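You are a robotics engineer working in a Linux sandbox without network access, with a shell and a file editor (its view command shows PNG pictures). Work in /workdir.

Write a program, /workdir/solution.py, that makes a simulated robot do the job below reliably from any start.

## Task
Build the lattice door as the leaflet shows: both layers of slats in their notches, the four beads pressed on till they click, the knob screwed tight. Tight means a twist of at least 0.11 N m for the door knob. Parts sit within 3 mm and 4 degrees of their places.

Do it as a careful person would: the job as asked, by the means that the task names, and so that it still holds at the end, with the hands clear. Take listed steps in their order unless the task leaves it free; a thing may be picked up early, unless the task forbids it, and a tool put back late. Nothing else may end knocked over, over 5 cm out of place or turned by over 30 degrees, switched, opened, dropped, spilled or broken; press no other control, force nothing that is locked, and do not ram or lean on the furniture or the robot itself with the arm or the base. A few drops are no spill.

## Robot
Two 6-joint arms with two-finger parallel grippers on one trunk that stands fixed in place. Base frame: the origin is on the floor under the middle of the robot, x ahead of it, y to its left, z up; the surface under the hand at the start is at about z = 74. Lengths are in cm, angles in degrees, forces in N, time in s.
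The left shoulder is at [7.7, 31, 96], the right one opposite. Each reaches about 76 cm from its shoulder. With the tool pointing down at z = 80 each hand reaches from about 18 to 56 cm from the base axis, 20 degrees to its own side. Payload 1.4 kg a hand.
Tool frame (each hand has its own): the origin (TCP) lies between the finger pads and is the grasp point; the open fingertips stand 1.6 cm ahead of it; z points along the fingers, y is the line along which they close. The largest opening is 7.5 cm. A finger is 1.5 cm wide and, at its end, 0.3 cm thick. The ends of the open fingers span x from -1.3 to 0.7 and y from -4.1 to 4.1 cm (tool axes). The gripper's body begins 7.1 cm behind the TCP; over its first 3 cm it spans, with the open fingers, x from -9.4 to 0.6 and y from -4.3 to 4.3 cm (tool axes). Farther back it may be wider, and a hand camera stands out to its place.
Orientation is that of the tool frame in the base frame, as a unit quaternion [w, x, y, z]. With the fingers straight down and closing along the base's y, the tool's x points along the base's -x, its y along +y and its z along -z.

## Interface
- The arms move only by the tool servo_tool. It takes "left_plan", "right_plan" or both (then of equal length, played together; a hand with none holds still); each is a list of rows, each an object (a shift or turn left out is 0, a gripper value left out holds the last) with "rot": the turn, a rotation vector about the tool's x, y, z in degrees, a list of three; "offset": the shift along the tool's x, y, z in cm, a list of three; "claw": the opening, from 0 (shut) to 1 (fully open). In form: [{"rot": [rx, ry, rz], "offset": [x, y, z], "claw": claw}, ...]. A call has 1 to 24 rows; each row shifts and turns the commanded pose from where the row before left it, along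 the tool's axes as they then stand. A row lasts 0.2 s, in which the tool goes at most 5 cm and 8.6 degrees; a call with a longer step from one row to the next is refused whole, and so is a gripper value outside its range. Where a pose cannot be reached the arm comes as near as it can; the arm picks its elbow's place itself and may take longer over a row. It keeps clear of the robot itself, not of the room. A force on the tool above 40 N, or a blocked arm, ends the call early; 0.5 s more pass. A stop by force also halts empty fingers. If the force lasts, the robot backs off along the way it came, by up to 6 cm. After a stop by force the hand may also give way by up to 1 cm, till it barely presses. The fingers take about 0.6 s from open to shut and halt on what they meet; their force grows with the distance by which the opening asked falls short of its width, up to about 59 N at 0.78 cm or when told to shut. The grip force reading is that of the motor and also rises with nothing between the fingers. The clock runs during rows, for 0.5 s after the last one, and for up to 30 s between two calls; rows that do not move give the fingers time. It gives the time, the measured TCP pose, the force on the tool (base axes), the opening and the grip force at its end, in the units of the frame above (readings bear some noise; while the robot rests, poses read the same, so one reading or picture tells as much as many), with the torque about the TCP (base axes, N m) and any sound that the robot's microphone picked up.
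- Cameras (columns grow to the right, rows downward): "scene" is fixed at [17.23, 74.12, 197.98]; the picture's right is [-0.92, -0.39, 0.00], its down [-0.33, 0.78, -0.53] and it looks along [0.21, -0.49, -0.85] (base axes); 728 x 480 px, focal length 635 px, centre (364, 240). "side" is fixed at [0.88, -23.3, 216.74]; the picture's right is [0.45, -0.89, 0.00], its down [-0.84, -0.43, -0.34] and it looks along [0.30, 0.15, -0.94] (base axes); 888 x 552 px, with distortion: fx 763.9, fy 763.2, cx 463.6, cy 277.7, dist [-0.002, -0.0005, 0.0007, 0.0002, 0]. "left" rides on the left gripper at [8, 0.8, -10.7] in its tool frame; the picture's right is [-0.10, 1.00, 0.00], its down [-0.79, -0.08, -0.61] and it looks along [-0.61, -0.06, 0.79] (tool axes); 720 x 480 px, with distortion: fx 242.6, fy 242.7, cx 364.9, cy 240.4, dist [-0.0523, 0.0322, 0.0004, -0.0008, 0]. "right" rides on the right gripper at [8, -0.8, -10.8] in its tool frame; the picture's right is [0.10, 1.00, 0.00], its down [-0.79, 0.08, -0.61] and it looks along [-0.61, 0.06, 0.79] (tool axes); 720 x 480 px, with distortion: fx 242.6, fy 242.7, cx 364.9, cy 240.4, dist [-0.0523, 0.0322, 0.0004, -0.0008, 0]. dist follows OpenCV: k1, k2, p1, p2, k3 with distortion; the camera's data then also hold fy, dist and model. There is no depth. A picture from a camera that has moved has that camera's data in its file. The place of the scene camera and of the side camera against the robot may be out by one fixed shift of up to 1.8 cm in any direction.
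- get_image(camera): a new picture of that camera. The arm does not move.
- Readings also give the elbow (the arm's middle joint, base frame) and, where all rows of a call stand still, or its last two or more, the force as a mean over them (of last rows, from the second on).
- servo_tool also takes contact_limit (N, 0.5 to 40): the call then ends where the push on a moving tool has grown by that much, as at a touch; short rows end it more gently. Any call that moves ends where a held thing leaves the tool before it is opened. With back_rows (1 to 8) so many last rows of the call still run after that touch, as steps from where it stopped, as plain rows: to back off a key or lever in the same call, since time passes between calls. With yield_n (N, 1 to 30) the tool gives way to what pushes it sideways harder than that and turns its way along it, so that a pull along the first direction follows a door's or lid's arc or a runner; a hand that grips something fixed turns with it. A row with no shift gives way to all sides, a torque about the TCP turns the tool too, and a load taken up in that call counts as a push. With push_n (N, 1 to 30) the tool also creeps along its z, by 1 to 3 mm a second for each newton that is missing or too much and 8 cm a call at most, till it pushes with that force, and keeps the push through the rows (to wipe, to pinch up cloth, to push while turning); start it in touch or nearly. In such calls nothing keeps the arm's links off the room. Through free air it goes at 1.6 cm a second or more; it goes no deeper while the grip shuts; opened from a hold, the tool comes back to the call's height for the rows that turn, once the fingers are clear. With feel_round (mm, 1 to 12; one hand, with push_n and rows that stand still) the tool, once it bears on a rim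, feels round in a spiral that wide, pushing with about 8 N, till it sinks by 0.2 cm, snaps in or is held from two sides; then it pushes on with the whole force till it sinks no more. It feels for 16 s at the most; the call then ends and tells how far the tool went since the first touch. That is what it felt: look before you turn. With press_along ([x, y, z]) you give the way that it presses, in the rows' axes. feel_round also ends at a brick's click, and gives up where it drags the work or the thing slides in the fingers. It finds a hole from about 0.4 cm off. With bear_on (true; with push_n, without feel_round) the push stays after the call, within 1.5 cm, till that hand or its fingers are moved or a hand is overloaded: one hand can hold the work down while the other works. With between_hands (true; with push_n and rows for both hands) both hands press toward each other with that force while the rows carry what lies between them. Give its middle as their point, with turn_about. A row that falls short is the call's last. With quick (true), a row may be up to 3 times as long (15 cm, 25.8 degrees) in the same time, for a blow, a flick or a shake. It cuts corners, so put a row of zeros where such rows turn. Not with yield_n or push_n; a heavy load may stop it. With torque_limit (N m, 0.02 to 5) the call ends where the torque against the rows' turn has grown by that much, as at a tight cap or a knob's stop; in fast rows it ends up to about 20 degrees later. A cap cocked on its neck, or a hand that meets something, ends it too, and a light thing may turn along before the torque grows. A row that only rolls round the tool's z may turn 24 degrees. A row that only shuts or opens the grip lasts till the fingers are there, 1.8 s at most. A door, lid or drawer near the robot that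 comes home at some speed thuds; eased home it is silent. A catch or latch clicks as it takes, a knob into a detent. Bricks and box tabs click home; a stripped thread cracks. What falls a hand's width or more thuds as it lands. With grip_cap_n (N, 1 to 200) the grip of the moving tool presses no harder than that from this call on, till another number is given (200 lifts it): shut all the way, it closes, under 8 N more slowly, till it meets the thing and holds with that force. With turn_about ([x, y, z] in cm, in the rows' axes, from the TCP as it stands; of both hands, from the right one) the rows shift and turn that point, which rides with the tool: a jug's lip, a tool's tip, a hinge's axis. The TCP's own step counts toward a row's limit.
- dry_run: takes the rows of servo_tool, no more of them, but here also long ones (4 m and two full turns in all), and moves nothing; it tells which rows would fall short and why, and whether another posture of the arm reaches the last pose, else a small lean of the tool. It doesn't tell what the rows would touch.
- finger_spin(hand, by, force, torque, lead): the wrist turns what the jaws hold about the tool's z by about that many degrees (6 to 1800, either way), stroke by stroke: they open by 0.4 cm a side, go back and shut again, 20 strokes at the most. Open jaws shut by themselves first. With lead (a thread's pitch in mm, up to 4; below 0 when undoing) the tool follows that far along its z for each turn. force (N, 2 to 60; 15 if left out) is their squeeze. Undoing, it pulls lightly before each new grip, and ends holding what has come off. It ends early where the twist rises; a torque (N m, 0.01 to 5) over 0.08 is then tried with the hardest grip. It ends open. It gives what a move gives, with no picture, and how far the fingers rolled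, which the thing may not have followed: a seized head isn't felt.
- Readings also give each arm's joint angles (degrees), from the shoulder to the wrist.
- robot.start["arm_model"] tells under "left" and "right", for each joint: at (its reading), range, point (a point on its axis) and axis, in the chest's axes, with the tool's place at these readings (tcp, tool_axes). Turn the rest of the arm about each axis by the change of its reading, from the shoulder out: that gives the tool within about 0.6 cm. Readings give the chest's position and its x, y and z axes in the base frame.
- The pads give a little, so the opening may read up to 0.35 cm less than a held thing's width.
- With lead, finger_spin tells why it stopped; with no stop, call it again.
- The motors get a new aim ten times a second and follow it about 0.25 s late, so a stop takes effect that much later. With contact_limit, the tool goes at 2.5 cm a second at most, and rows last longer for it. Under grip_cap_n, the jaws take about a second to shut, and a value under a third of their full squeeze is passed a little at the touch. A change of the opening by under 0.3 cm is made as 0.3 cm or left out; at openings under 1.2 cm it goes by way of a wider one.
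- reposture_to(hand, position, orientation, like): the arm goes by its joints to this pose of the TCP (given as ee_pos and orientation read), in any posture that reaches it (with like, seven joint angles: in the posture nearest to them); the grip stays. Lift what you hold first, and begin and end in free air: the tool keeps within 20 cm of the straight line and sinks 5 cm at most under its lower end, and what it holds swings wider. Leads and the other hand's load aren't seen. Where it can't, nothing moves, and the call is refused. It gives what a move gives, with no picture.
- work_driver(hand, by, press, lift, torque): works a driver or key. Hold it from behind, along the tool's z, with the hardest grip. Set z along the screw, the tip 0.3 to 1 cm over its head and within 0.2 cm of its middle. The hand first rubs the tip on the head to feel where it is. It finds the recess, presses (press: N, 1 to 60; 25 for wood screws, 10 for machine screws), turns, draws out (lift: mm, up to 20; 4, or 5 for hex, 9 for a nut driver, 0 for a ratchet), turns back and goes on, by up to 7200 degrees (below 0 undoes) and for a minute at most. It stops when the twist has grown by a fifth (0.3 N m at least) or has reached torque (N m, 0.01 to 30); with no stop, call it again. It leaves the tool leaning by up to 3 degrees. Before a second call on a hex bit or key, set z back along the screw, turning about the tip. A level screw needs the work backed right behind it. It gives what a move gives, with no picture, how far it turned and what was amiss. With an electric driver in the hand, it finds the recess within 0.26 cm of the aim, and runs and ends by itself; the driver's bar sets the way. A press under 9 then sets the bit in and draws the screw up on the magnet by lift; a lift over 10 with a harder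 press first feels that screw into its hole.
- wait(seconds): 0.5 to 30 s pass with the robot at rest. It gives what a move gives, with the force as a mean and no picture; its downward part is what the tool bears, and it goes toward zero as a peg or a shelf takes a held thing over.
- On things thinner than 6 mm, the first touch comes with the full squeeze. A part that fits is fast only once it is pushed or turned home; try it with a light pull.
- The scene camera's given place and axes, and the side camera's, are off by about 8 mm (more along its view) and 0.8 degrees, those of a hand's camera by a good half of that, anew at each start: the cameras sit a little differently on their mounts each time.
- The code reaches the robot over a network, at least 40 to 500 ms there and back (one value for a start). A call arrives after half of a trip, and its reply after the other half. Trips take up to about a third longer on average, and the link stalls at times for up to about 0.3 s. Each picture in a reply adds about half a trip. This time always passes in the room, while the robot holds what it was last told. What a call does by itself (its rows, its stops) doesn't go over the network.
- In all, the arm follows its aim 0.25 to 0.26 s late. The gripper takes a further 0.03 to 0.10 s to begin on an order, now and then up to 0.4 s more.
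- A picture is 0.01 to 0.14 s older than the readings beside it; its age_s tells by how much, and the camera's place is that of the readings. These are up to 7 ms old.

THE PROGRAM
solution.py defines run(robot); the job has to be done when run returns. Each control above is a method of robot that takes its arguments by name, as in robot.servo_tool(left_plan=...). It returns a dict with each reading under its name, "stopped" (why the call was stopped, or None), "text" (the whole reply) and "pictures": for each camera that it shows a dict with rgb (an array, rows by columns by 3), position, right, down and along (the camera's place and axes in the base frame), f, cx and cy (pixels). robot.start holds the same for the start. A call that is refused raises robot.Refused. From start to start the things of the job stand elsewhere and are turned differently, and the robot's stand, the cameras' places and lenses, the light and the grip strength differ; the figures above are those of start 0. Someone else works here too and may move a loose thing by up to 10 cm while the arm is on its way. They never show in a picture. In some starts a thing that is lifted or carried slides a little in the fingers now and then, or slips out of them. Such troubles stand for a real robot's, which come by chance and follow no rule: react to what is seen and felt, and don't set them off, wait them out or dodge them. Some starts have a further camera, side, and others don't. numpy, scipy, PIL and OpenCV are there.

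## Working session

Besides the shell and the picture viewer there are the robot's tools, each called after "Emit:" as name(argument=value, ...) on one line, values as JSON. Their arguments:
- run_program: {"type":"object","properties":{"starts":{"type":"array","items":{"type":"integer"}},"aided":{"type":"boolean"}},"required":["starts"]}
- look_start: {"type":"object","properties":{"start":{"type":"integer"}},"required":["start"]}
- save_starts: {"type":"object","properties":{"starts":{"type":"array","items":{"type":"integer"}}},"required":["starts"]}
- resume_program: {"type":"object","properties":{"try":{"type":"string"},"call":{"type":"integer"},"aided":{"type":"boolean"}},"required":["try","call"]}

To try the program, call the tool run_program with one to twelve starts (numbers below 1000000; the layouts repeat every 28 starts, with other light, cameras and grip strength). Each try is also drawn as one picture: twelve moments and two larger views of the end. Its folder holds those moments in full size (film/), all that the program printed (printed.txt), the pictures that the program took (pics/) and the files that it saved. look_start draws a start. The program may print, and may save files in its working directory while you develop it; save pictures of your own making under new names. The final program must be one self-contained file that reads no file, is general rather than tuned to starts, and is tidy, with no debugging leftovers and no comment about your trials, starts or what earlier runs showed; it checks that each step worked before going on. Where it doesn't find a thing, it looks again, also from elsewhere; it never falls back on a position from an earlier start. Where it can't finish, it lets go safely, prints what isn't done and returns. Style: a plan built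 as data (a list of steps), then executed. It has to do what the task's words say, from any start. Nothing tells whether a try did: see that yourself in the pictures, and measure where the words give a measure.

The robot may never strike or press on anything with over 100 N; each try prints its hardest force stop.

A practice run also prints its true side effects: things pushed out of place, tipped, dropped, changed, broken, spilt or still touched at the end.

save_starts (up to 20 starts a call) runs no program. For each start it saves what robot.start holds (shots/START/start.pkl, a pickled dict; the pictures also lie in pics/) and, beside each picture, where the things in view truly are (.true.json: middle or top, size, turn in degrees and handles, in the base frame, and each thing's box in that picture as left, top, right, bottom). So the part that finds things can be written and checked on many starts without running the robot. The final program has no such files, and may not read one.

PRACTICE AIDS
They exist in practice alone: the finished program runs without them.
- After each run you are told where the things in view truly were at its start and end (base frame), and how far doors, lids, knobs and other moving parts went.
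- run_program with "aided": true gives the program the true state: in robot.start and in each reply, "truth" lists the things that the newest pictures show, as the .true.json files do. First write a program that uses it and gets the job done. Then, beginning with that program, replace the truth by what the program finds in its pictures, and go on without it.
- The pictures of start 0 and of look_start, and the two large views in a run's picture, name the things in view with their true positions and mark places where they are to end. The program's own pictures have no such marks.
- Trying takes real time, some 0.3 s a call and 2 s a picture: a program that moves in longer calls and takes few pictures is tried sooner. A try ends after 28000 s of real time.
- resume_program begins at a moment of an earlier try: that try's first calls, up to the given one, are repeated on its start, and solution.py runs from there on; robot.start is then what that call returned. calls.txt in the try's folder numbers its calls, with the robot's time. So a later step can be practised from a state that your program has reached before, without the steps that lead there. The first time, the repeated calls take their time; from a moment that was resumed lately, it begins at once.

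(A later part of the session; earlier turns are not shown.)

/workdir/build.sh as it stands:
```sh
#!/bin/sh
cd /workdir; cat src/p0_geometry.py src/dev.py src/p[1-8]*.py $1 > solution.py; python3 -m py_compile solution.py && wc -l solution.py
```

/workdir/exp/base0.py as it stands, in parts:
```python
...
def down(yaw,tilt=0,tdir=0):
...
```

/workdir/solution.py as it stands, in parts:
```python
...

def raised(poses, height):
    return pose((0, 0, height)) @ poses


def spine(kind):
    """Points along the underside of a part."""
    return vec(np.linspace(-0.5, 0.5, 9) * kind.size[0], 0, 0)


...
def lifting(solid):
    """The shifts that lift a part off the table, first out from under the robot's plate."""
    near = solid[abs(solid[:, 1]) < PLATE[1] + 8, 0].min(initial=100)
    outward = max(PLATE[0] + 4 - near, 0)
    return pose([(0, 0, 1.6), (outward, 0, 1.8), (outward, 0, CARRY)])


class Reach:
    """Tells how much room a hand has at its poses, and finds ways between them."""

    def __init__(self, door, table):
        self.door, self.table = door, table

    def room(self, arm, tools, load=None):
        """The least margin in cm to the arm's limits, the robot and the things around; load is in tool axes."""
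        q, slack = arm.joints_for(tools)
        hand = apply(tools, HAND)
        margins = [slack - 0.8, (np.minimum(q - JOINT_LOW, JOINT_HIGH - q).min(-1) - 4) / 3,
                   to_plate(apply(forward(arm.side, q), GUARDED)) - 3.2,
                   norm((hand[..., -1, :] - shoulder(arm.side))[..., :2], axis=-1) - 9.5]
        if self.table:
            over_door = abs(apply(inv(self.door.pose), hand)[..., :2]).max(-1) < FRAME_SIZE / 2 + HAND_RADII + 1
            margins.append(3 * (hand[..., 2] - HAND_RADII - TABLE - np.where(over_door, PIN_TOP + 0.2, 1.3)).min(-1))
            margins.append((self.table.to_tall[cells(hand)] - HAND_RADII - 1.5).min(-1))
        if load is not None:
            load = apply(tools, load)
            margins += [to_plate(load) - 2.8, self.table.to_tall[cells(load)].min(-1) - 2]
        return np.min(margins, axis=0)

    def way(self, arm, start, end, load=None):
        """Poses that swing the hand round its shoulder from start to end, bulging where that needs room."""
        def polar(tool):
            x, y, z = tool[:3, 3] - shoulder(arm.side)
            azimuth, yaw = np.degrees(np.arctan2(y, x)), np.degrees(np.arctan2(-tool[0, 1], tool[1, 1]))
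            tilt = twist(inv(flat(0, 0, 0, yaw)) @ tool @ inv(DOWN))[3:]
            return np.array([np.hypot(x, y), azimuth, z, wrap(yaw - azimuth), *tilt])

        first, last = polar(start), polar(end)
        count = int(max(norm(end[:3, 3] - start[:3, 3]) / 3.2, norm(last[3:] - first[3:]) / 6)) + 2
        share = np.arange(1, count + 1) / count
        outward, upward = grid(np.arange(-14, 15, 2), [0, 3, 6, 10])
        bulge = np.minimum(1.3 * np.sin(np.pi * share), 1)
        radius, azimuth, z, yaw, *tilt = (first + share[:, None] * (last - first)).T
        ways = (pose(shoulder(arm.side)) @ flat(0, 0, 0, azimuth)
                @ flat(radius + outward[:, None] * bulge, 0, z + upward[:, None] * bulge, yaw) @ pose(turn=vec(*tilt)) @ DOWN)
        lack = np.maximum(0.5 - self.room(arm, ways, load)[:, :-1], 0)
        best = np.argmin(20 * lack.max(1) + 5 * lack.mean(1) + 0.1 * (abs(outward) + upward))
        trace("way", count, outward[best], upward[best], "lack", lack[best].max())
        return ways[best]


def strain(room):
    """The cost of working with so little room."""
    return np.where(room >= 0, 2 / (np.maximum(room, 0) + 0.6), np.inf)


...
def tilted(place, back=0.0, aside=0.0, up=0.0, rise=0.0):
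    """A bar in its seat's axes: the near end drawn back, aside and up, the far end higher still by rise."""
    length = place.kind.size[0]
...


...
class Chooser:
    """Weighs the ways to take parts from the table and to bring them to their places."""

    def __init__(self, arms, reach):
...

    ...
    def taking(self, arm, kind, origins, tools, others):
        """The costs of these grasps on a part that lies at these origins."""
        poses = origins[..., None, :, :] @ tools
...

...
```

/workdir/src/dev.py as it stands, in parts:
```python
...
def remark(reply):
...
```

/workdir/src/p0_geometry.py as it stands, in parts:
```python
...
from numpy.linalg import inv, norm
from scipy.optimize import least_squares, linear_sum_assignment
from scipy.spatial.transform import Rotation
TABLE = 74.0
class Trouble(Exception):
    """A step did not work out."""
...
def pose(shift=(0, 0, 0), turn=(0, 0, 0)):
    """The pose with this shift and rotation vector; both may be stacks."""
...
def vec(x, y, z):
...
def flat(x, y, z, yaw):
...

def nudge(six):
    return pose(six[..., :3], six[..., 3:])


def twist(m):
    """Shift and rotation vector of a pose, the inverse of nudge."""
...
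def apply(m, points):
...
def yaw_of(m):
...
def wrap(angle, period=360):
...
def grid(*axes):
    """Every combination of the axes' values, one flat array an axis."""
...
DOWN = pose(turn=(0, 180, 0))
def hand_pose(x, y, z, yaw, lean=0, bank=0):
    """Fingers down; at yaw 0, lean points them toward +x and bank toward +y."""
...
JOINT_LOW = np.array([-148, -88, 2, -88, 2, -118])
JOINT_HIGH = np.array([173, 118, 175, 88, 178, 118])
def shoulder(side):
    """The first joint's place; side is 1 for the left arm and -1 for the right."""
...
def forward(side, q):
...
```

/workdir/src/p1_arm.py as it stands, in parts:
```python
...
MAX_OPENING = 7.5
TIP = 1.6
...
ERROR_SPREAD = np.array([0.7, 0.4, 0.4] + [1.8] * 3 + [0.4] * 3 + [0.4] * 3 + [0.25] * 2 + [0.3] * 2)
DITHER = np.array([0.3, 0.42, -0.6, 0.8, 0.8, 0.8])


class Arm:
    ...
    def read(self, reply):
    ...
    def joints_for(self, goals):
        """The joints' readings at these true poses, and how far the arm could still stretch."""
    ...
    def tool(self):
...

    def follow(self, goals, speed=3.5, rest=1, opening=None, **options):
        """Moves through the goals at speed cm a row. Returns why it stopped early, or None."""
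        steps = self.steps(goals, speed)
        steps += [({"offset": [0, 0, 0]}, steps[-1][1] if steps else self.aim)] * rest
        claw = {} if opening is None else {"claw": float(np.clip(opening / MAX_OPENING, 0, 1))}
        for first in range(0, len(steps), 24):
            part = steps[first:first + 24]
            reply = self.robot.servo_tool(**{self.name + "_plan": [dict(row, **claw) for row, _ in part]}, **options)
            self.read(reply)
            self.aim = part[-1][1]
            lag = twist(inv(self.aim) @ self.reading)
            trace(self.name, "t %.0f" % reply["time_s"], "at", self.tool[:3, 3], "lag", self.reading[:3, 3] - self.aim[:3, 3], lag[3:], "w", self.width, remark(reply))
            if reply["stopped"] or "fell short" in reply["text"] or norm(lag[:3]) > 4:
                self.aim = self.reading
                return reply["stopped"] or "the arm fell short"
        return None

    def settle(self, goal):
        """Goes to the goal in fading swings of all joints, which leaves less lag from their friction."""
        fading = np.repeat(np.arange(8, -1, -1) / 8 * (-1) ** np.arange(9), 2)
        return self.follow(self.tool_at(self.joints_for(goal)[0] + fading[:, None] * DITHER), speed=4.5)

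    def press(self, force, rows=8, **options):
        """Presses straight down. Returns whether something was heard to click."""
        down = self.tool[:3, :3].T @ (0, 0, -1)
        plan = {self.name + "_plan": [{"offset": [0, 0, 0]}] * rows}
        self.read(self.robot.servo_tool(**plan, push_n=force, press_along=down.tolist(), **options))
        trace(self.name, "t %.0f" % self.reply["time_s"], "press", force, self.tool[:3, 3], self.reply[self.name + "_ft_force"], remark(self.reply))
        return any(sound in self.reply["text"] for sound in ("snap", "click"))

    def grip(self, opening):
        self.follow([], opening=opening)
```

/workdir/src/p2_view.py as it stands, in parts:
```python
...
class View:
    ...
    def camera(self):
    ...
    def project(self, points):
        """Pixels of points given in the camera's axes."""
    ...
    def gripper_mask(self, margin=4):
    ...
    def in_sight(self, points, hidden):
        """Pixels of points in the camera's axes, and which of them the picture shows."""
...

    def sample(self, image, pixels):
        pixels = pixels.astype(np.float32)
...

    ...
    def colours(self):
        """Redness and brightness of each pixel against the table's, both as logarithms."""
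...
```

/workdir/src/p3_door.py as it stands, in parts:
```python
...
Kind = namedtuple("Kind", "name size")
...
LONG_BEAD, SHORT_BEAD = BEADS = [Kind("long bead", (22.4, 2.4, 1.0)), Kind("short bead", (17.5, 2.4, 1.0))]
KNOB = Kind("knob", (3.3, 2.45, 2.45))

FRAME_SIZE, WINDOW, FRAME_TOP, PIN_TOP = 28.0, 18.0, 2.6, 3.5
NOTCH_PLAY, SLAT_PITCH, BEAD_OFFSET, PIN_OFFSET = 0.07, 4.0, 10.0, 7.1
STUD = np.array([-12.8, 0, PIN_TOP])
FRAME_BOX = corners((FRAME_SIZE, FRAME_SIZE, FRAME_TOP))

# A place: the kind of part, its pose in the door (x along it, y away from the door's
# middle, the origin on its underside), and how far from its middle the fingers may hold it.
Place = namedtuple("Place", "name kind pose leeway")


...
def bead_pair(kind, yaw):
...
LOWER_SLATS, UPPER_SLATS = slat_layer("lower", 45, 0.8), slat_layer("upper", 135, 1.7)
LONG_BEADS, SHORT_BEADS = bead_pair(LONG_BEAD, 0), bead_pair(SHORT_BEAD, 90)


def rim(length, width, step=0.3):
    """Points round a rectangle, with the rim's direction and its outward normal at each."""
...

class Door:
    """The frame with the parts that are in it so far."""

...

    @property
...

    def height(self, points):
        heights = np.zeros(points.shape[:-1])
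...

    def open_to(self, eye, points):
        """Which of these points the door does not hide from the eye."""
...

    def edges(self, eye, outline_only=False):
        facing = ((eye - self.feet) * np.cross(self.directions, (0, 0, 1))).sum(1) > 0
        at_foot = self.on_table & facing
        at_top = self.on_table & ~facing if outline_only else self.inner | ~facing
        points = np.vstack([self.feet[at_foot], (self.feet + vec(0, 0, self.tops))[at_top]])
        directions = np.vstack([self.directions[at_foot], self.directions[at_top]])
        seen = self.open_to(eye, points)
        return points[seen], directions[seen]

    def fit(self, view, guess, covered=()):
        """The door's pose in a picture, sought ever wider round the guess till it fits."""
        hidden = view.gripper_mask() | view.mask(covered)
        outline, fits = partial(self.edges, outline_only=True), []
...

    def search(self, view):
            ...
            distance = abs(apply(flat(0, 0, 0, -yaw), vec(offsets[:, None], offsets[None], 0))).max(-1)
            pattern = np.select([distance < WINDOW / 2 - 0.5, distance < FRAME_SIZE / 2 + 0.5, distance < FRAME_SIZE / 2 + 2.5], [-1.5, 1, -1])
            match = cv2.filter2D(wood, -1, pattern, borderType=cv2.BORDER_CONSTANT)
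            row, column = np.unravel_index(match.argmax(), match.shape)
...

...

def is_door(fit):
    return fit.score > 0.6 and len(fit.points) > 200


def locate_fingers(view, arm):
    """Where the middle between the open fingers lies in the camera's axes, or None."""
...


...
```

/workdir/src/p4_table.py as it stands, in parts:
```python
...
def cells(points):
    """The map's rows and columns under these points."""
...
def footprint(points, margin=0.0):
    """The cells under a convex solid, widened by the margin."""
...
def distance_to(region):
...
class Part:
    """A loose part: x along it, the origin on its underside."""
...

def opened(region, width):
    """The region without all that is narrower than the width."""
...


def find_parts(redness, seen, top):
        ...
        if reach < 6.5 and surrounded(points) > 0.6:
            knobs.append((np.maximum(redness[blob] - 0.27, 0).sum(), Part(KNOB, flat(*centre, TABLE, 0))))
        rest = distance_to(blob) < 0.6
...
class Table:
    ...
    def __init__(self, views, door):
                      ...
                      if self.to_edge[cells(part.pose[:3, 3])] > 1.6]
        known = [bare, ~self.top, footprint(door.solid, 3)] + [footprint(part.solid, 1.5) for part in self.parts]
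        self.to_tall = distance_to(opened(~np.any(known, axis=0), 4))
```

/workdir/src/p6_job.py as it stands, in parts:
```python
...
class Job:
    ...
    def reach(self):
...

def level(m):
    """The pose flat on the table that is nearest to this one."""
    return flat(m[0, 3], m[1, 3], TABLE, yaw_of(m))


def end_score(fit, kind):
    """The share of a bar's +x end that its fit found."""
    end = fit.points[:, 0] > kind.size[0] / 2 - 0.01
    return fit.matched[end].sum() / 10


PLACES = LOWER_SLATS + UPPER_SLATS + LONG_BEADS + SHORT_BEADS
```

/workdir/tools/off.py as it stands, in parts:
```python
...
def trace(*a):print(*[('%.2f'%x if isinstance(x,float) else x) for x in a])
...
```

View /workdir/v/lay.png

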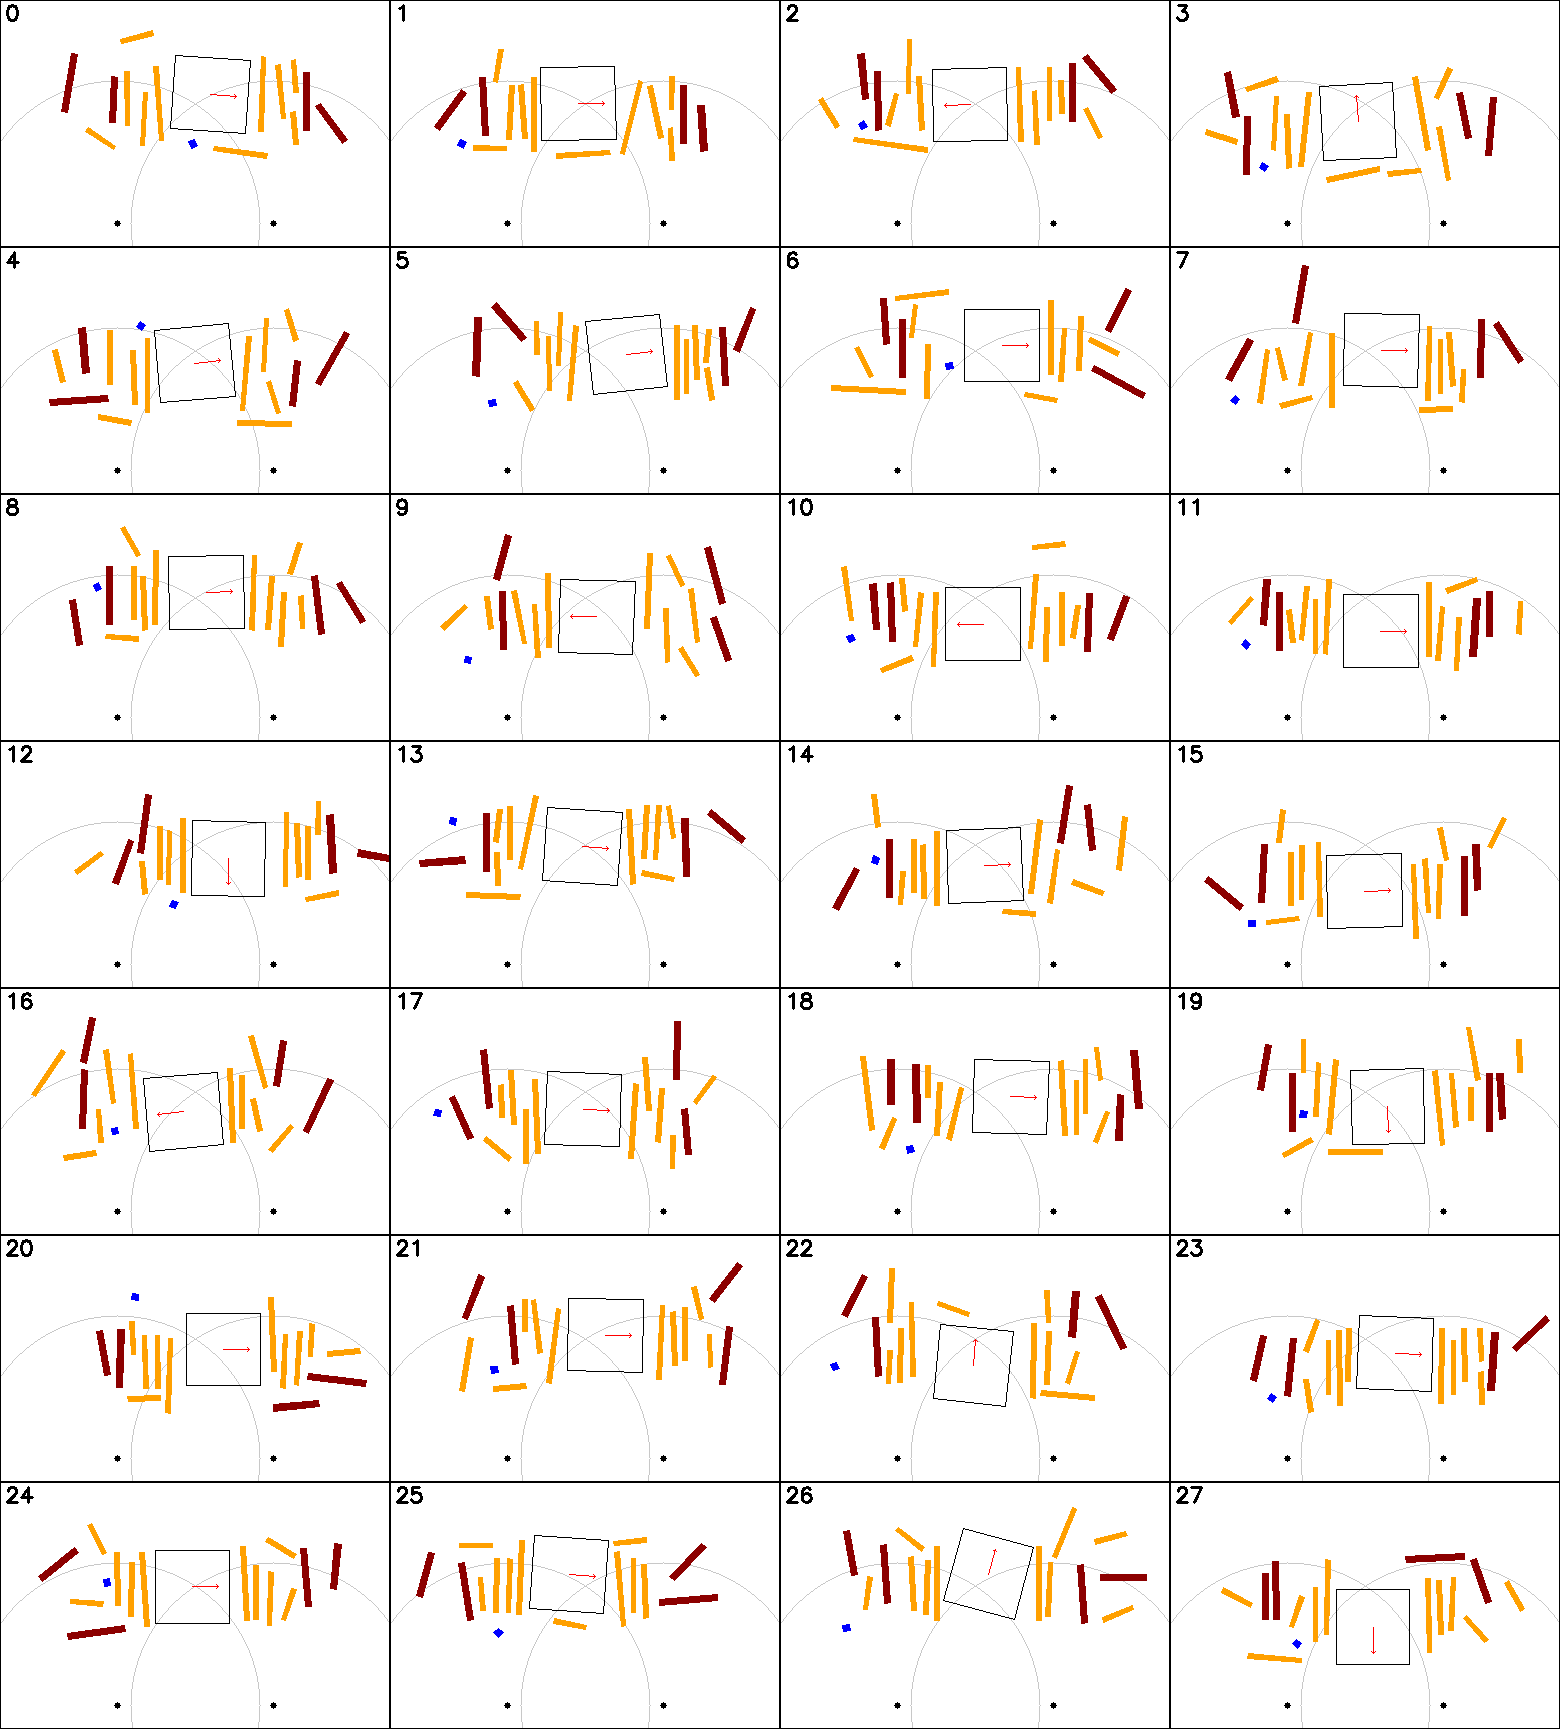

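View /workdir/v/leaf.png

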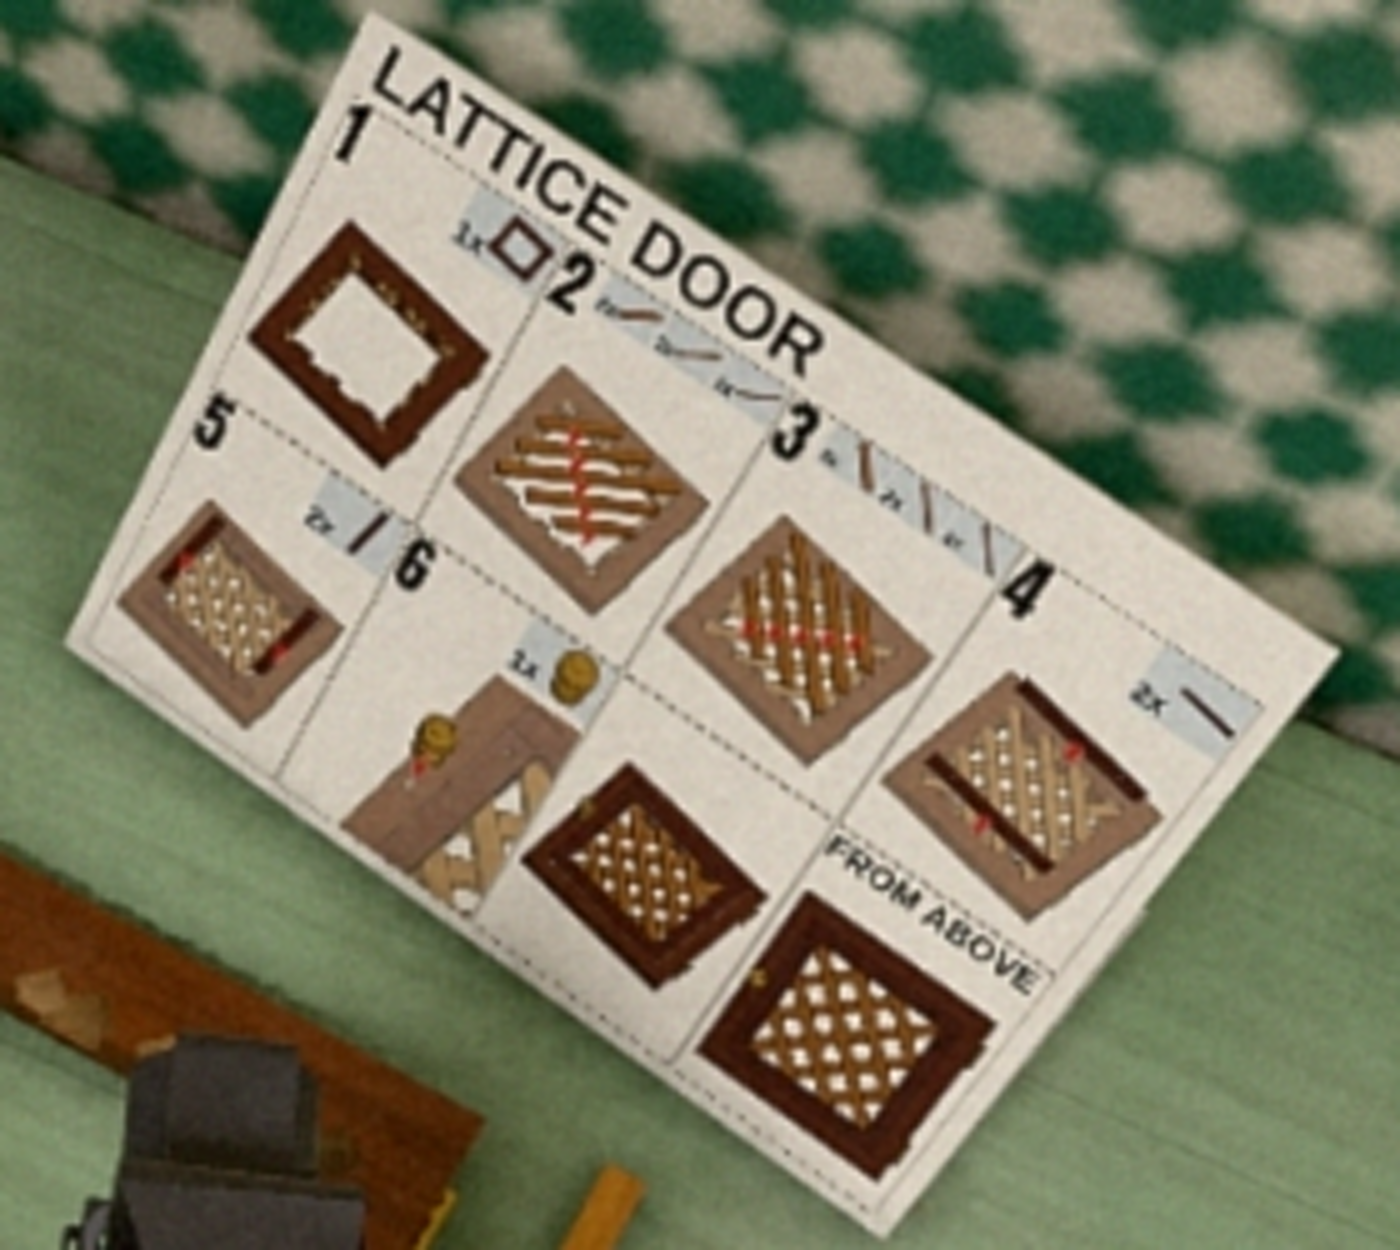

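```bash
cd /workdir; cp -r src src_old1; python3 - <<'E'
import re
p='src/p3_door.py';s=open(p).read()
s=s.replace('''KNOB = Kind("knob", (3.3, 2.45, 2.45))
''','''KNOB, LYING_KNOB = KNOBS = [Kind("knob", (2.45, 2.45, 3.3)), Kind("lying knob", (3.3, 2.45, 2.45))]
# The knob's foot, neck and head as heights and radii, and its axes within those of the lying knob.
KNOB_PROFILE = [[(0, 1.03), (1.06, 1.03)], [(1.06, 0.67), (1.41, 0.67)], [(1.41, 0.67), (1.95, 1.21), (2.81, 1.21), (3.3, 0.57)]]
LYING = pose((0.8, 0, 1.225), (0, 84, 0)) @ pose((0, 0, -2.45))
''')
s=s.replace('''Place = namedtuple("Place", "name kind pose leeway")
''','''class Place:
    def __init__(self, name, kind, where, leeway):
        self.name, self.kind, self.pose, self.leeway = name, kind, where, leeway
''')
s=s.replace('''# A place: the kind of part, its pose in the door (x along it, y away from the door's
# middle, the origin on its underside), and how far from its middle the fingers may hold it.
class Place:
''','''
class Place:
    """Where a part belongs in the door (x along it, y away from the door's middle, the origin
    on its underside), and how far from its middle the fingers may hold it there."""

''')
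s=s.replace('''LONG_BEADS, SHORT_BEADS = bead_pair(LONG_BEAD, 0), bead_pair(SHORT_BEAD, 90)
''','''LONG_BEADS, SHORT_BEADS = bead_pair(LONG_BEAD, 0), bead_pair(SHORT_BEAD, 90)
KNOB_PLACE = Place("knob", KNOB, flat(*STUD[:2], FRAME_TOP, 0), 1.0)
PLACES = LOWER_SLATS + UPPER_SLATS + LONG_BEADS + SHORT_BEADS + [KNOB_PLACE]
''')
a=s.index('class Door:');b=s.index('    def height(self, points):')
s=s[:a]+'''def block_of(place, top):
    """The room that a part takes in its place: pose, length, width and height."""
    return place.pose, place.kind.size[0] + 2 * NOTCH_PLAY, place.kind.size[1] + 2 * NOTCH_PLAY, top


class Door:
    """The frame with the parts that are in it so far, as a relief of blocks."""

    def __init__(self):
        self.pose, self.filled = None, []
        self.blocks = ([(np.eye(4), FRAME_SIZE, FRAME_SIZE, FRAME_TOP)]
                       + [block_of(place, place.pose[2, 3]) for place in UPPER_SLATS + LOWER_SLATS]
                       + [(np.eye(4), WINDOW, WINDOW, 0)])
        self.steps = [self.steps_round(block) for block in self.blocks]

    @property
    def solid(self):
        return apply(self.pose, FRAME_BOX)

    def add(self, place):
        self.filled.append(place)
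        self.blocks.append(block_of(place, place.pose[2, 3] + place.kind.size[2]))

    def steps_round(self, block):
        """The relief's steps along a block's rim: feet, directions with the higher side on their
        left, heights, whether they rise from the table and whether they lie within the frame."""
        where, length, width, _ = block
        line, along, out = rim(length, width, 0.25)
        line, along, out = apply(where, line) * [1, 1, 0], along @ where[:3, :3].T, out @ where[:3, :3].T
        levels = np.array([[self.height(line + side * out + step * along) for step in (-0.13, 0, 0.13)] for side in (-0.01, 0.01)])
        high, low = levels[:, 1].max(0), levels[:, 1].min(0)
        chosen = (np.ptp(levels, axis=1) == 0).all(0) & (high > low + 0.1)
        along *= np.sign(levels[0, 1] - levels[1, 1])[:, None]
        return [a[chosen] for a in (line, along, high, low == 0, np.full(len(line), length != FRAME_SIZE))]

'''+s[b:]
a=s.index('    def edges(self, eye');b=s.index('    def fit(self, view, guess')
s=s[:a]+'''    def edges(self, eye, outline_only=False):
        feet, directions, tops, on_table, inner = map(np.concatenate, zip(*self.steps))
        facing = ((eye - feet) * np.cross(directions, (0, 0, 1))).sum(1) > 0
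        on_table &= ~(inner & bool(self.filled))
        at_foot = on_table & facing
        at_top = on_table & ~facing if outline_only else inner | ~facing
        points = np.vstack([feet[at_foot], (feet + vec(0, 0, tops))[at_top]])
        directions = np.vstack([directions[at_foot], directions[at_top]])
        seen = self.open_to(eye, points)
        return points[seen], directions[seen]

'''+s[b:]
s=s.replace('''            pattern = np.select([distance < WINDOW / 2 - 0.5, distance < FRAME_SIZE / 2 + 0.5, distance < FRAME_SIZE / 2 + 2.5], [-1.5, 1, -1])
''','''            zones = [distance < WINDOW / 2 - 0.5, distance < FRAME_SIZE / 2 + 0.5, distance < FRAME_SIZE / 2 + 2.5]
            pattern = np.select(zones, [0.18 * min(len(self.filled), 10) - 1.5, 1, -1])
''')
s=s.replace('''def locate_fingers(view, arm):''','''def locate_fingers(view):''')
s=s.replace('''def is_door(fit):
    return fit.score > 0.6 and len(fit.points) > 200
''','''def is_door(fit):
    return fit.score > 0.6 and len(fit.points) > 80
''')
open(p,'w').write(s)

p='src/p4_table.py';s=open(p).read()
s=s.replace('''def opened(region, width):''','''def level(m):
    """The pose flat on the table that is nearest to this one."""
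    return flat(m[0, 3], m[1, 3], TABLE, yaw_of(m))


def locate_bar(view, kind, guess):
    """The slat or bead that lies on the table near the guess, or None."""
    edges, hidden, spread = partial(bar_edges, kind.size), view.gripper_mask(), (1, 1, 0.01, 0.02, 0.02, 3)
    fit = view.fit(edges, guess, spread, (16, 10, 6, 4), hidden, by_colour=True)
    fit = view.fit(edges, fit.pose, spread, (3, 2), hidden)
    trace("bar fit", fit.score, len(fit.points), twist(inv(guess) @ fit.pose))
    return Part(kind, level(fit.pose)) if fit.score > 0.6 else None


def locate_knob(view, guess):
    """The knob, standing or lying, whose silhouette covers the brass near the guess best, or None."""
    zoom, to_camera, angles = 2, inv(view.camera), np.radians(np.arange(0, 360, 15))
    corner = view.project(apply(to_camera, raised(guess, 1.3)[:3, 3])) - 50
    window = corner + np.dstack(np.meshgrid(*[np.arange(0, 100, 1 / zoom)] * 2))
    brass = view.sample(np.clip(view.colours[..., 0] / 0.15 - 1, -1, 1) * ~view.gripper_mask(2), window)
    pieces = [np.vstack([vec(r * np.cos(angles), r * np.sin(angles), z) for z, r in piece]) for piece in KNOB_PROFILE]

    def silhouette(kind, x):
        where = to_camera @ guess @ flat(*x[:2], 0, 30 * x[2]) @ (LYING if kind == LYING_KNOB else np.eye(4))
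        covered = np.zeros(brass.shape, np.uint8)
        for piece in pieces:
            outline = (view.project(apply(where, piece)) - corner) * zoom * 16
            cv2.fillConvexPoly(covered, cv2.convexHull(outline.astype(np.int32)), 1, shift=4)
        return covered

    fits = []
    for kind, turn in [(KNOB, 0)] + [(LYING_KNOB, turn) for turn in range(0, 12, 2)]:
        simplex = np.vstack([np.zeros(3), 0.6 * np.eye(3)]) + (0, 0, turn)
        result = minimize(lambda x: -(silhouette(kind, x) * brass).sum(), simplex[0], method="Nelder-Mead",
                          options={"initial_simplex": simplex, "xatol": 0.01, "fatol": 2})
        fits.append((result.fun, kind, result.x * (1, 1, kind == LYING_KNOB)))
    _, kind, x = min(fits, key=lambda fit: fit[0])
    inside = silhouette(kind, x) > 0
    around = (cv2.dilate(inside.astype(np.uint8), np.ones((15, 15))) > 0) & ~inside
    contrast = brass[inside].sum() / (inside.sum() + 1) - brass[around].sum() / (around.sum() + 1)
    trace("knob fit", kind.name, x * (1, 1, 30), "contrast", float(contrast), [int(-f[0]) for f in fits])
    return Part(kind, guess @ flat(*x[:2], 0, 30 * x[2])) if contrast > 1 else None


def locate(view, kind, guess):
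    return locate_knob(view, guess) if kind in KNOBS else locate_bar(view, kind, guess)


def opened(region, width):''')
s=s.replace('''        known = [bare,''','''        for part in self.parts:
            if part.kind in KNOBS:
                nearest = sorted(views, key=lambda view: norm(view.camera[:3, 3] - part.pose[:3, 3]))
                found = next(filter(None, (locate_knob(view, part.pose) for view in nearest if view.shows(part.solid))), part)
                part.kind, part.pose = found.kind, found.pose
        known = [bare,''')
s=s.replace('Part(KNOB, flat(*centre','Part(LYING_KNOB, flat(*centre')
open(p,'w').write(s)

p='src/p2_view.py';s=open(p).read()
s=s.replace('''    def sample(self''','''    def shows(self, points):
        return self.in_sight(apply(inv(self.camera), points), self.gripper_mask())[1].all()

    def sample(self''')
open(p,'w').write(s)

p='src/p0_geometry.py';s=open(p).read()
s=s.replace('least_squares, linear_sum_assignment','least_squares, linear_sum_assignment, minimize')
s=s.replace('''def nudge(six):''','''def raised(poses, height):
    return pose((0, 0, height)) @ poses


def nudge(six):''')
open(p,'w').write(s)

p='src/p1_arm.py';s=open(p).read()
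s=s.replace('DITHER = np.array([0.3, 0.42, -0.6, 0.8, 0.8, 0.8])\n','')
a=s.index('    def follow(self');
s=s[:a]+'''    def follow(self, goals, speed=3.5, rest=1, opening=None, **options):
        """Moves through the goals at speed cm a row. Returns why it stopped early, or None."""
        steps = self.steps(goals, speed)
        steps += [({"offset": [0, 0, 0]}, steps[-1][1] if steps else self.aim)] * rest
        claw = {} if opening is None else {"claw": float(np.clip(opening / MAX_OPENING, 0, 1))}
        for first in range(0, len(steps), 24):
            part = steps[first:first + 24]
            reply = self.robot.servo_tool(**{self.name + "_plan": [dict(row, **claw) for row, _ in part]}, **options)
            self.read(reply)
            self.aim = part[-1][1]
            trace(self.name, "t %.0f" % reply["time_s"], "at", self.tool[:3, 3], "lag", self.reading[:3, 3] - self.aim[:3, 3], twist(inv(self.aim) @ self.reading)[3:], "w", self.width, remark(reply))
            if reply["stopped"] or "fell short" in reply["text"]:
                self.aim = self.reading
                return reply["stopped"] or "the arm fell short"
        return None

    def move(self, goals, **options):
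        reason = self.follow(goals, **options)
        if reason:
            raise Trouble(reason)

    def grip(self, opening):
        self.follow([], opening=opening)

    def take_bearing(self):
        """In free air, draws the reckoned aim toward the reading, so that no error builds up in it."""
        lag = twist(inv(self.aim) @ self.reading)
        self.aim = self.aim @ nudge(lag * (1 if norm(lag[:3]) > 1 else 0.15))

    def heard(self, *sounds):
        return any(sound in line for line in self.reply["text"].splitlines() if "heard" in line for sound in sounds)


'''
open(p,'w').write(s)
E
cat > src/p5_reach.py <<'E'
# ---------------------------------------------------------------- reach

CARRY = 7.0
PARK = {side: hand_pose(28, 45 * side, 95, 20 * side) for side in (1, -1)}
# Points of the hand in tool axes: those that can meet the room, with their radii ...
HAND = np.array([(-9.4, 4.3, -5.4), (-9.4, -4.3, -5.4), (0.6, 4.6, -5.4), (0.6, -4.6, -5.4), (8, 0, -10.7)])
HAND_RADII = np.array([0.3, 0.3, 0.3, 0.3, 3.0])
# ... and those that the robot keeps off its own plate, whose upper front corner follows.
GUARDED = np.array([(-9.2, 4.3, -2.7), (-9.2, -4.3, -2.7), (0.6, 4.6, -2.7), (0.6, -4.6, -2.7), (8, 0, -10.7), (0, 0, TIP)])
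PLATE = np.array([15.4, 43.5, 83.5])


def spine(kind):
    """Points along the underside of a part."""
    return vec(np.linspace(-0.5, 0.5, 9) * kind.size[0], 0, 0)


def to_plate(points):
    return norm(np.maximum(abs(points) - PLATE, 0), axis=-1).min(-1)


def lifting(solid):
    """The shifts that lift a part off the table, first out from under the robot's plate."""
    near = solid[abs(solid[:, 1]) < PLATE[1] + 8, 0].min(initial=100)
    outward = max(PLATE[0] + 4 - near, 0)
    return pose([(0, 0, 1.6), (outward, 0, 1.8), (outward, 0, CARRY)])


def azimuth_of(side, points):
    offsets = points - shoulder(side)
    return np.degrees(np.arctan2(offsets[..., 1], offsets[..., 0]))


class Reach:
    """Tells how much room a hand has at its poses, and finds ways between them."""

    def __init__(self, door, table):
        self.door, self.table = door, table
        if table:
            knobs = [footprint(part.solid, 2.5) for part in table.parts if part.kind in KNOBS]
            self.to_high = distance_to(np.any(knobs + [footprint(door.solid)], axis=0))
            self.to_low = distance_to(np.any([footprint(thing.solid) for thing in table.parts + [door]], axis=0))

    def room(self, arm, tools, load=None):
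        """The least margin in cm to the arm's limits, the robot and the things around; load is in tool axes."""
        q, slack = arm.joints_for(tools)
        hand = apply(tools, HAND)
        margins = [slack - 0.8, (np.minimum(q - JOINT_LOW, JOINT_HIGH - q).min(-1) - 4) / 3,
                   to_plate(apply(forward(arm.side, q), GUARDED)) - 3.2,
                   norm((hand[..., -1, :] - shoulder(arm.side))[..., :2], axis=-1) - 9.5]
        if self.table:
            under = cells(hand)
            floor = np.select([self.to_high[under] < HAND_RADII + 1, self.to_low[under] < HAND_RADII + 4], [PIN_TOP + 0.2, 1.3], 0.6)
            margins.append(3 * (hand[..., 2] - HAND_RADII - TABLE - floor).min(-1))
            margins.append((self.table.to_tall[under] - HAND_RADII - 1.5).min(-1))
            if load is not None:
                load = apply(tools, load)
                margins += [to_plate(load) - 2.8, self.table.to_tall[cells(load)].min(-1) - 2]
        return np.min(margins, axis=0)

    def way(self, arm, start, end, load=None):
        """Poses that swing the hand round its shoulder from start to end, bulging where that needs room."""
        def polar(tool):
            x, y, z = tool[:3, 3] - shoulder(arm.side)
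            azimuth, yaw = azimuth_of(arm.side, tool[:3, 3]), np.degrees(np.arctan2(-tool[0, 1], tool[1, 1]))
            tilt = twist(inv(flat(0, 0, 0, yaw)) @ tool @ inv(DOWN))[3:]
            return np.array([np.hypot(x, y), azimuth, z, wrap(yaw - azimuth), *tilt])

        first, last = polar(start), polar(end)
        count = int(max(norm(end[:3, 3] - start[:3, 3]) / 3.2, norm(last[3:] - first[3:]) / 6)) + 2
        share = np.arange(1, count + 1) / count
        outward, upward = grid(np.arange(-14, 15, 2), [0, 3, 6, 10])
        bulge = np.minimum(1.3 * np.sin(np.pi * share), 1)
        radius, azimuth, z, yaw, *tilt = (first + share[:, None] * (last - first)).T
        ways = (pose(shoulder(arm.side)) @ flat(0, 0, 0, azimuth)
                @ flat(radius + outward[:, None] * bulge, 0, z + upward[:, None] * bulge, yaw) @ pose(turn=vec(*tilt)) @ DOWN)
        lack = np.maximum(0.5 - self.room(arm, ways, load)[:, :-1], 0)
        best = np.argmin(20 * lack.max(1) + 5 * lack.mean(1) + 0.1 * (abs(outward) + upward))
        if lack[best].max() > 0.5: trace("way", count, outward[best], upward[best], "LACK", lack[best].max())
        return ways[best]


def strain(room):
    """The cost of working with so little room."""
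    return np.where(room >= 0, 2 / (np.maximum(room, 0) + 0.6), np.inf)


# ---------------------------------------------------------------- choosing grasps

HALF_TURNS = flat(0, 0, 0, [0, 180])
GRIP_PLAY = 1.1
# A way to take a part, which lies at origin; a bar has its +x end on the camera's side of the hand.
# It goes on either to its place, turned by turn, or to the spot: a Part that tells how to set it down.
Grasp = namedtuple("Grasp", "cost arm part origin tool turn spot")
# A stroke of the shut fingertips over the table.
Drag = namedtuple("Drag", "cost arm tool shift")


def symmetries(kind):
    return {KNOB: flat(0, 0, 0, np.arange(0, 360, 15)), LYING_KNOB: HALF_TURNS[:1]}.get(kind, HALF_TURNS)


def grasps(kind):
    """Tool poses in a part's axes, where along it the fingertips are, and their costs."""
    if kind == KNOB:
        return hand_pose(0, 0, [3.15], 180), np.zeros(1), np.zeros(1)
    if kind == LYING_KNOB:
        yaw, lean = grid([0, 180], np.arange(-42, 55, 4))
        return hand_pose(0.8, 0, 1.25, yaw, lean) @ pose((0.1, 0, -0.8)), np.zeros(len(yaw)), abs(lean) / 40
    inset, lean = grid(np.arange(1.5, kind.size[0] - 1.4, 0.8), np.arange(-15, 46, 5))
    along = kind.size[0] / 2 - inset
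    tools = hand_pose(along + 1.2 * np.sin(np.radians(lean)), 0, 1.72, 180, lean)
    return tools, along, abs(lean - 8) / 15 + abs(inset - 7) / 3


def rests(kind):
    """The ways to set a part down: each the kind that it then is, with its axes in the present ones."""
    return [(kind, np.eye(4))] + [(KNOB, LYING)] * (kind == LYING_KNOB)


def tilted(place, back=0.0, aside=0.0, up=0.0, rise=0.0):
    """A bar in its seat's axes: the near end drawn back, aside and up, the far end higher still by rise."""
    length = place.kind.size[0]
    return pose((length / 2 - back, aside, up), (0, np.degrees(rise / length), 0)) @ pose((-length / 2, 0, 0))


def stages(place):
    """The poses, in its seat's axes, that a part passes on its way in."""
    passed = [np.eye(4), pose((0, 0, CARRY - place.pose[2, 3]))]
    if place.kind == KNOB:
        return passed + list(flat(0, 0, 0, [-50, 50]))
    return passed + [tilted(place, back=1, rise=1.8)] * (place.kind in SLATS)


def cheapest(options):
    return min((option for option in options if np.isfinite(option.cost)), key=lambda option: option.cost, default=None)


class Chooser:
    """Weighs the ways to take parts from the table and to bring them to their places."""

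    def __init__(self, arms, reach):
        self.arms, self.reach, self.door, self.table = arms, reach, reach.door, reach.table

    def others(self, part, *reserved):
        """The distance to everything else that lies on the table, and to the reserved solids."""
        solids = [self.door.solid, *reserved] + [other.solid for other in self.table.parts if other is not part]
        return distance_to(np.any([footprint(solid) for solid in solids], axis=0))

    def taking(self, arm, kind, origins, tools, others):
        """The costs of these grasps on a part that lies at these origins."""
        poses = origins[..., None, :, :] @ tools
        room = np.minimum(self.reach.room(arm, poses), self.reach.room(arm, raised(poses, CARRY)))
        fingers = vec(*grid([-1.2, 0.5], np.array([-1, 1]) * (kind.size[1] + GRIP_PLAY + 0.5) / 2, 0.8))
        gap = others[cells(apply(poses, fingers))].min(-1)
        return strain(room) + np.where(gap > 0.2, 5 * np.maximum(1 - gap, 0), np.inf)

    def placing(self, arm, place, door=None):
        """The costs of a part's grasps at a place, for each way round."""
        tools, along, costs = grasps(place.kind)
        seats = ((self.door.pose if door is None else door) @ place.pose @ symmetries(place.kind))[:, None]
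        room = np.min([self.reach.room(arm, seats @ stage @ tools) for stage in stages(place)], axis=0)
        fits = (abs(along) <= place.leeway) & (place.kind.size[0] / 2 - along < 9)
        return np.where(fits, costs + 2 * strain(room), np.inf)

    def serving(self, arm, kind, place):
        """The costs of a part's grasps for its next move toward the place, if it has one."""
        tools, _, costs = grasps(kind)
        if place is None:
            return costs
        if kind == place.kind:
            return self.placing(arm, place).min(0)
        upright = raised(inv(LYING) @ tools, TABLE)
        clear = np.minimum(*[(apply(poses, HAND)[..., 2] - HAND_RADII).min(-1) for poses in (upright, raised(tools, TABLE))])
        return 10 + strain(3 * (clear - TABLE - 0.6))

    def direct(self, part, place, others):
        """The cheapest grasp that brings a part straight to a place, or None."""
        tools, origins, options = grasps(part.kind)[0], part.pose @ symmetries(part.kind), []
        for arm in self.arms if part.kind == place.kind else []:
            total = self.taking(arm, part.kind, origins, tools, others)[:, None] + self.placing(arm, place)
            end, turn, index = np.unravel_index(total.argmin(), total.shape)
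            options.append(Grasp(total.min(), arm, part, origins[end], tools[index], symmetries(part.kind)[turn], None))
        return cheapest(options)

    def spots(self, kind, place, others):
        """Free spots for a part from which it can go on toward the place, and their costs."""
        spots = flat(*grid(np.arange(22, 60, 2.5), np.arange(-55, 56, 2.5), [TABLE], np.arange(0, 360, 22.5)))
        free = np.min([others, self.table.to_edge, self.table.to_tall - 2], axis=0)
        gap = free[cells(apply(spots, spine(kind)))].min(-1) - kind.size[1] / 2
        chosen = (gap > 1.6) & (to_plate(apply(spots, spine(kind))) > 4)
        spots, gap, onward = spots[chosen], gap[chosen], []
        for arm in self.arms:
            serving = self.serving(arm, kind, place)
            for index in np.argsort(serving)[:12:3]:
                onward.append(serving[index] + self.taking(arm, kind, spots, grasps(kind)[0][index][None], others)[:, 0])
        costs = np.min(onward, axis=0) + 6 / np.minimum(gap, 6)
        return spots[np.isfinite(costs)], costs[np.isfinite(costs)]

    def putting(self, arm, kind, tool, spots, costs, others):
        """The cheapest of these spots to set down a part that is held by this grasp, and its cost."""
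        if not len(spots):
            return np.inf, None
        costs = costs + self.taking(arm, kind, spots, tool[None], others)[:, 0]
        return costs.min(), Part(kind, spots[costs.argmin()])

    def transfer(self, part, place, *reserved):
        """The cheapest grasp that brings a part to a spot from which it can go on, or None."""
        tools, _, costs = grasps(part.kind)
        origins, others, options = part.pose @ symmetries(part.kind), self.others(part, *reserved), []
        takings = [self.taking(arm, part.kind, origins, tools, self.others(part)) + costs for arm in self.arms]
        for kind, axes in rests(part.kind) if np.isfinite(takings).any() else []:
            spots = self.spots(kind, place, others)
            for arm, taking in zip(self.arms, takings):
                if kind != part.kind:
                    taking = taking + self.serving(arm, part.kind, KNOB_PLACE) - 10
                for end, index in zip(*np.unravel_index(np.argsort(taking, axis=None)[:12], taking.shape)):
                    if np.isfinite(taking[end, index]):
                        cost, spot = self.putting(arm, kind, inv(axes) @ tools[index], *spots, others)
                        options.append(Grasp(taking[end, index] + cost, arm, part, origins[end], tools[index], None, spot))
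        return cheapest(options)

    def part_for(self, place):
        """The part for a place, leaving fit parts for the other open places of its kind."""
        places = [place] + [other for other in PLACES if other.kind == place.kind and other not in self.door.filled + [place]]
        parts = [part for part in self.table.parts if place.kind in (part.kind, rests(part.kind)[-1][0])]
        if not parts:
            raise Trouble(f"no {place.kind.name} is to be seen")
        costs = np.zeros((len(places), len(parts)))
        for column, part in enumerate(parts):
            others = self.others(part)
            detour = 40 + norm(part.pose[:2, 3]) / 10
            costs[:, column] = [grasp.cost if grasp else detour for grasp in (self.direct(part, other, others) for other in places)]
        costs[0] *= 1.1
        trace("costs", costs[0])
        return parts[linear_sum_assignment(costs[:len(parts)])[1][0]]

    def dragging(self, arm, tips, shift, most_tilt):
        """The cheapest way to set the shut fingertips on one of these points and to move them by the shift."""
        index, tilt, roll = grid(range(len(tips)), np.arange(-min(most_tilt, 24), most_tilt + 1, 4), np.arange(-105, 106, 15))
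        tools = hand_pose(*tips[index].T, azimuth_of(arm.side, tips[index]), tilt) @ pose((0, 0, -TIP), vec(0, 0, roll))
        room = np.min([self.reach.room(arm, pose(way) @ raised(tools, up)) for way in (0 * shift, shift) for up in (0, CARRY)], axis=0)
        costs = strain(room) + abs(tilt) / 12 + abs(roll) / 90
        return Drag(costs.min(), arm, tools[costs.argmin()], shift)

    def raking(self, part):
        """The best stroke that draws a part to where a hand can take it, or None."""
        direction, length = grid(np.radians(np.arange(0, 360, 15)), [5, 9, 13])
        shifts = vec(length * np.cos(direction), length * np.sin(direction), 0)
        line = apply(part.pose, spine(part.kind))
        swept = line + shifts[:, None] * np.array([0.4, 0.7, 1])[:, None, None, None]
        free = np.min([self.others(part), self.table.to_edge, self.table.to_tall - 2], axis=0)
        crowding = np.maximum(3 - free[cells(swept)], 0).max(-1).mean(0)
        inset = np.clip(spine(part.kind)[:, 0], 1.2 - part.kind.size[0] / 2, part.kind.size[0] / 2 - 1.2)
        tips, options = apply(part.pose, vec(inset, 0, part.kind.size[2])), []
        for arm in self.arms:
            costs = 3 * crowding + norm(part.pose[:2, 3] + shifts[:, :2] - (40, 28 * arm.side), axis=1) / 2
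            drag = self.dragging(arm, tips, shifts[costs.argmin()], 64)
            options.append(drag._replace(cost=drag.cost + costs.min()))
        return cheapest(options)


E
sed -n 1,60p runs/016_start15/log.txt | cut -c1-170 | tail -45
```

```text
15 t 108.50 [44.4   3.83 78.5 ] [-0.5, 0.9, 11.8]  [[76.7, 77.8], [74.0, 75.0]]
20 t 110.60 [44.37  3.83 78.27] [-2.5, 1.5, 17.7] heard: snap [[76.6, 77.7], [74.0, 75.0]]
25 t 112.80 [44.37  3.84 78.18] [-7.0, 5.3, 23.8]  [[76.6, 77.7], [74.0, 75.0]]
30 t 115.00 [44.37  3.83 78.09] [-8.1, 7.6, 27.5]  [[76.6, 77.7], [74.0, 75.0]]
30 t 117.10 [44.37  3.81 78.05] [-10.3, 7.3, 30.0]  [[76.6, 77.7], [74.0, 75.0]]
30 t 118.50 [44.37  3.81 78.05] [-8.8, 6.5, 29.8]  [[76.6, 77.7], [74.0, 75.0]]
time_s: 118.5
left_ee_pos: [44.37, 3.81, 78.05]
left_orientation: [0.08, 0.714, 0.692, -0.066]
left_ft_force: [-8.8, 6.5, 29.8]
left_mean force: [-9.56, 6.74, 29.78]
left_ft_torque: [-0.15, 0.03, -0.23]
left_width: 2.29
left_finger_force: 55.9
left_joint angles: [35.5, 51.0, 0.0, 76.3, 45.0, 80.9, -55.7]
left_elbow: [24.27, 16.91, 112.59]
right_ee_pos: [28.55, -45.55, 94.88]
right_orientation: [0.001, 0.175, 0.984, -0.022]
right_ft_force: [-0.1, 0.6, -0.6]
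right_mean force: [-0.35, -0.25, -0.31]
right_ft_torque: [0.02, -0.02, 0.01]
right_width: 7.5
right_finger_force: 0.1
right_joint angles: [-31.4, 9.2, 0.0, 101.7, 68.1, 92.4, -11.1]
right_elbow: [11.31, -33.19, 122.1]
left joints allow a turn about the tool's z of: [60.0, -180.0]
chest position: [-0.07, 0.0, 95.99]
chest axes: [[1.0, 0.0, 0.0006], [0.0, 1.0, -0.0001], [-0.0006, 0.0001, 1.0]]
```

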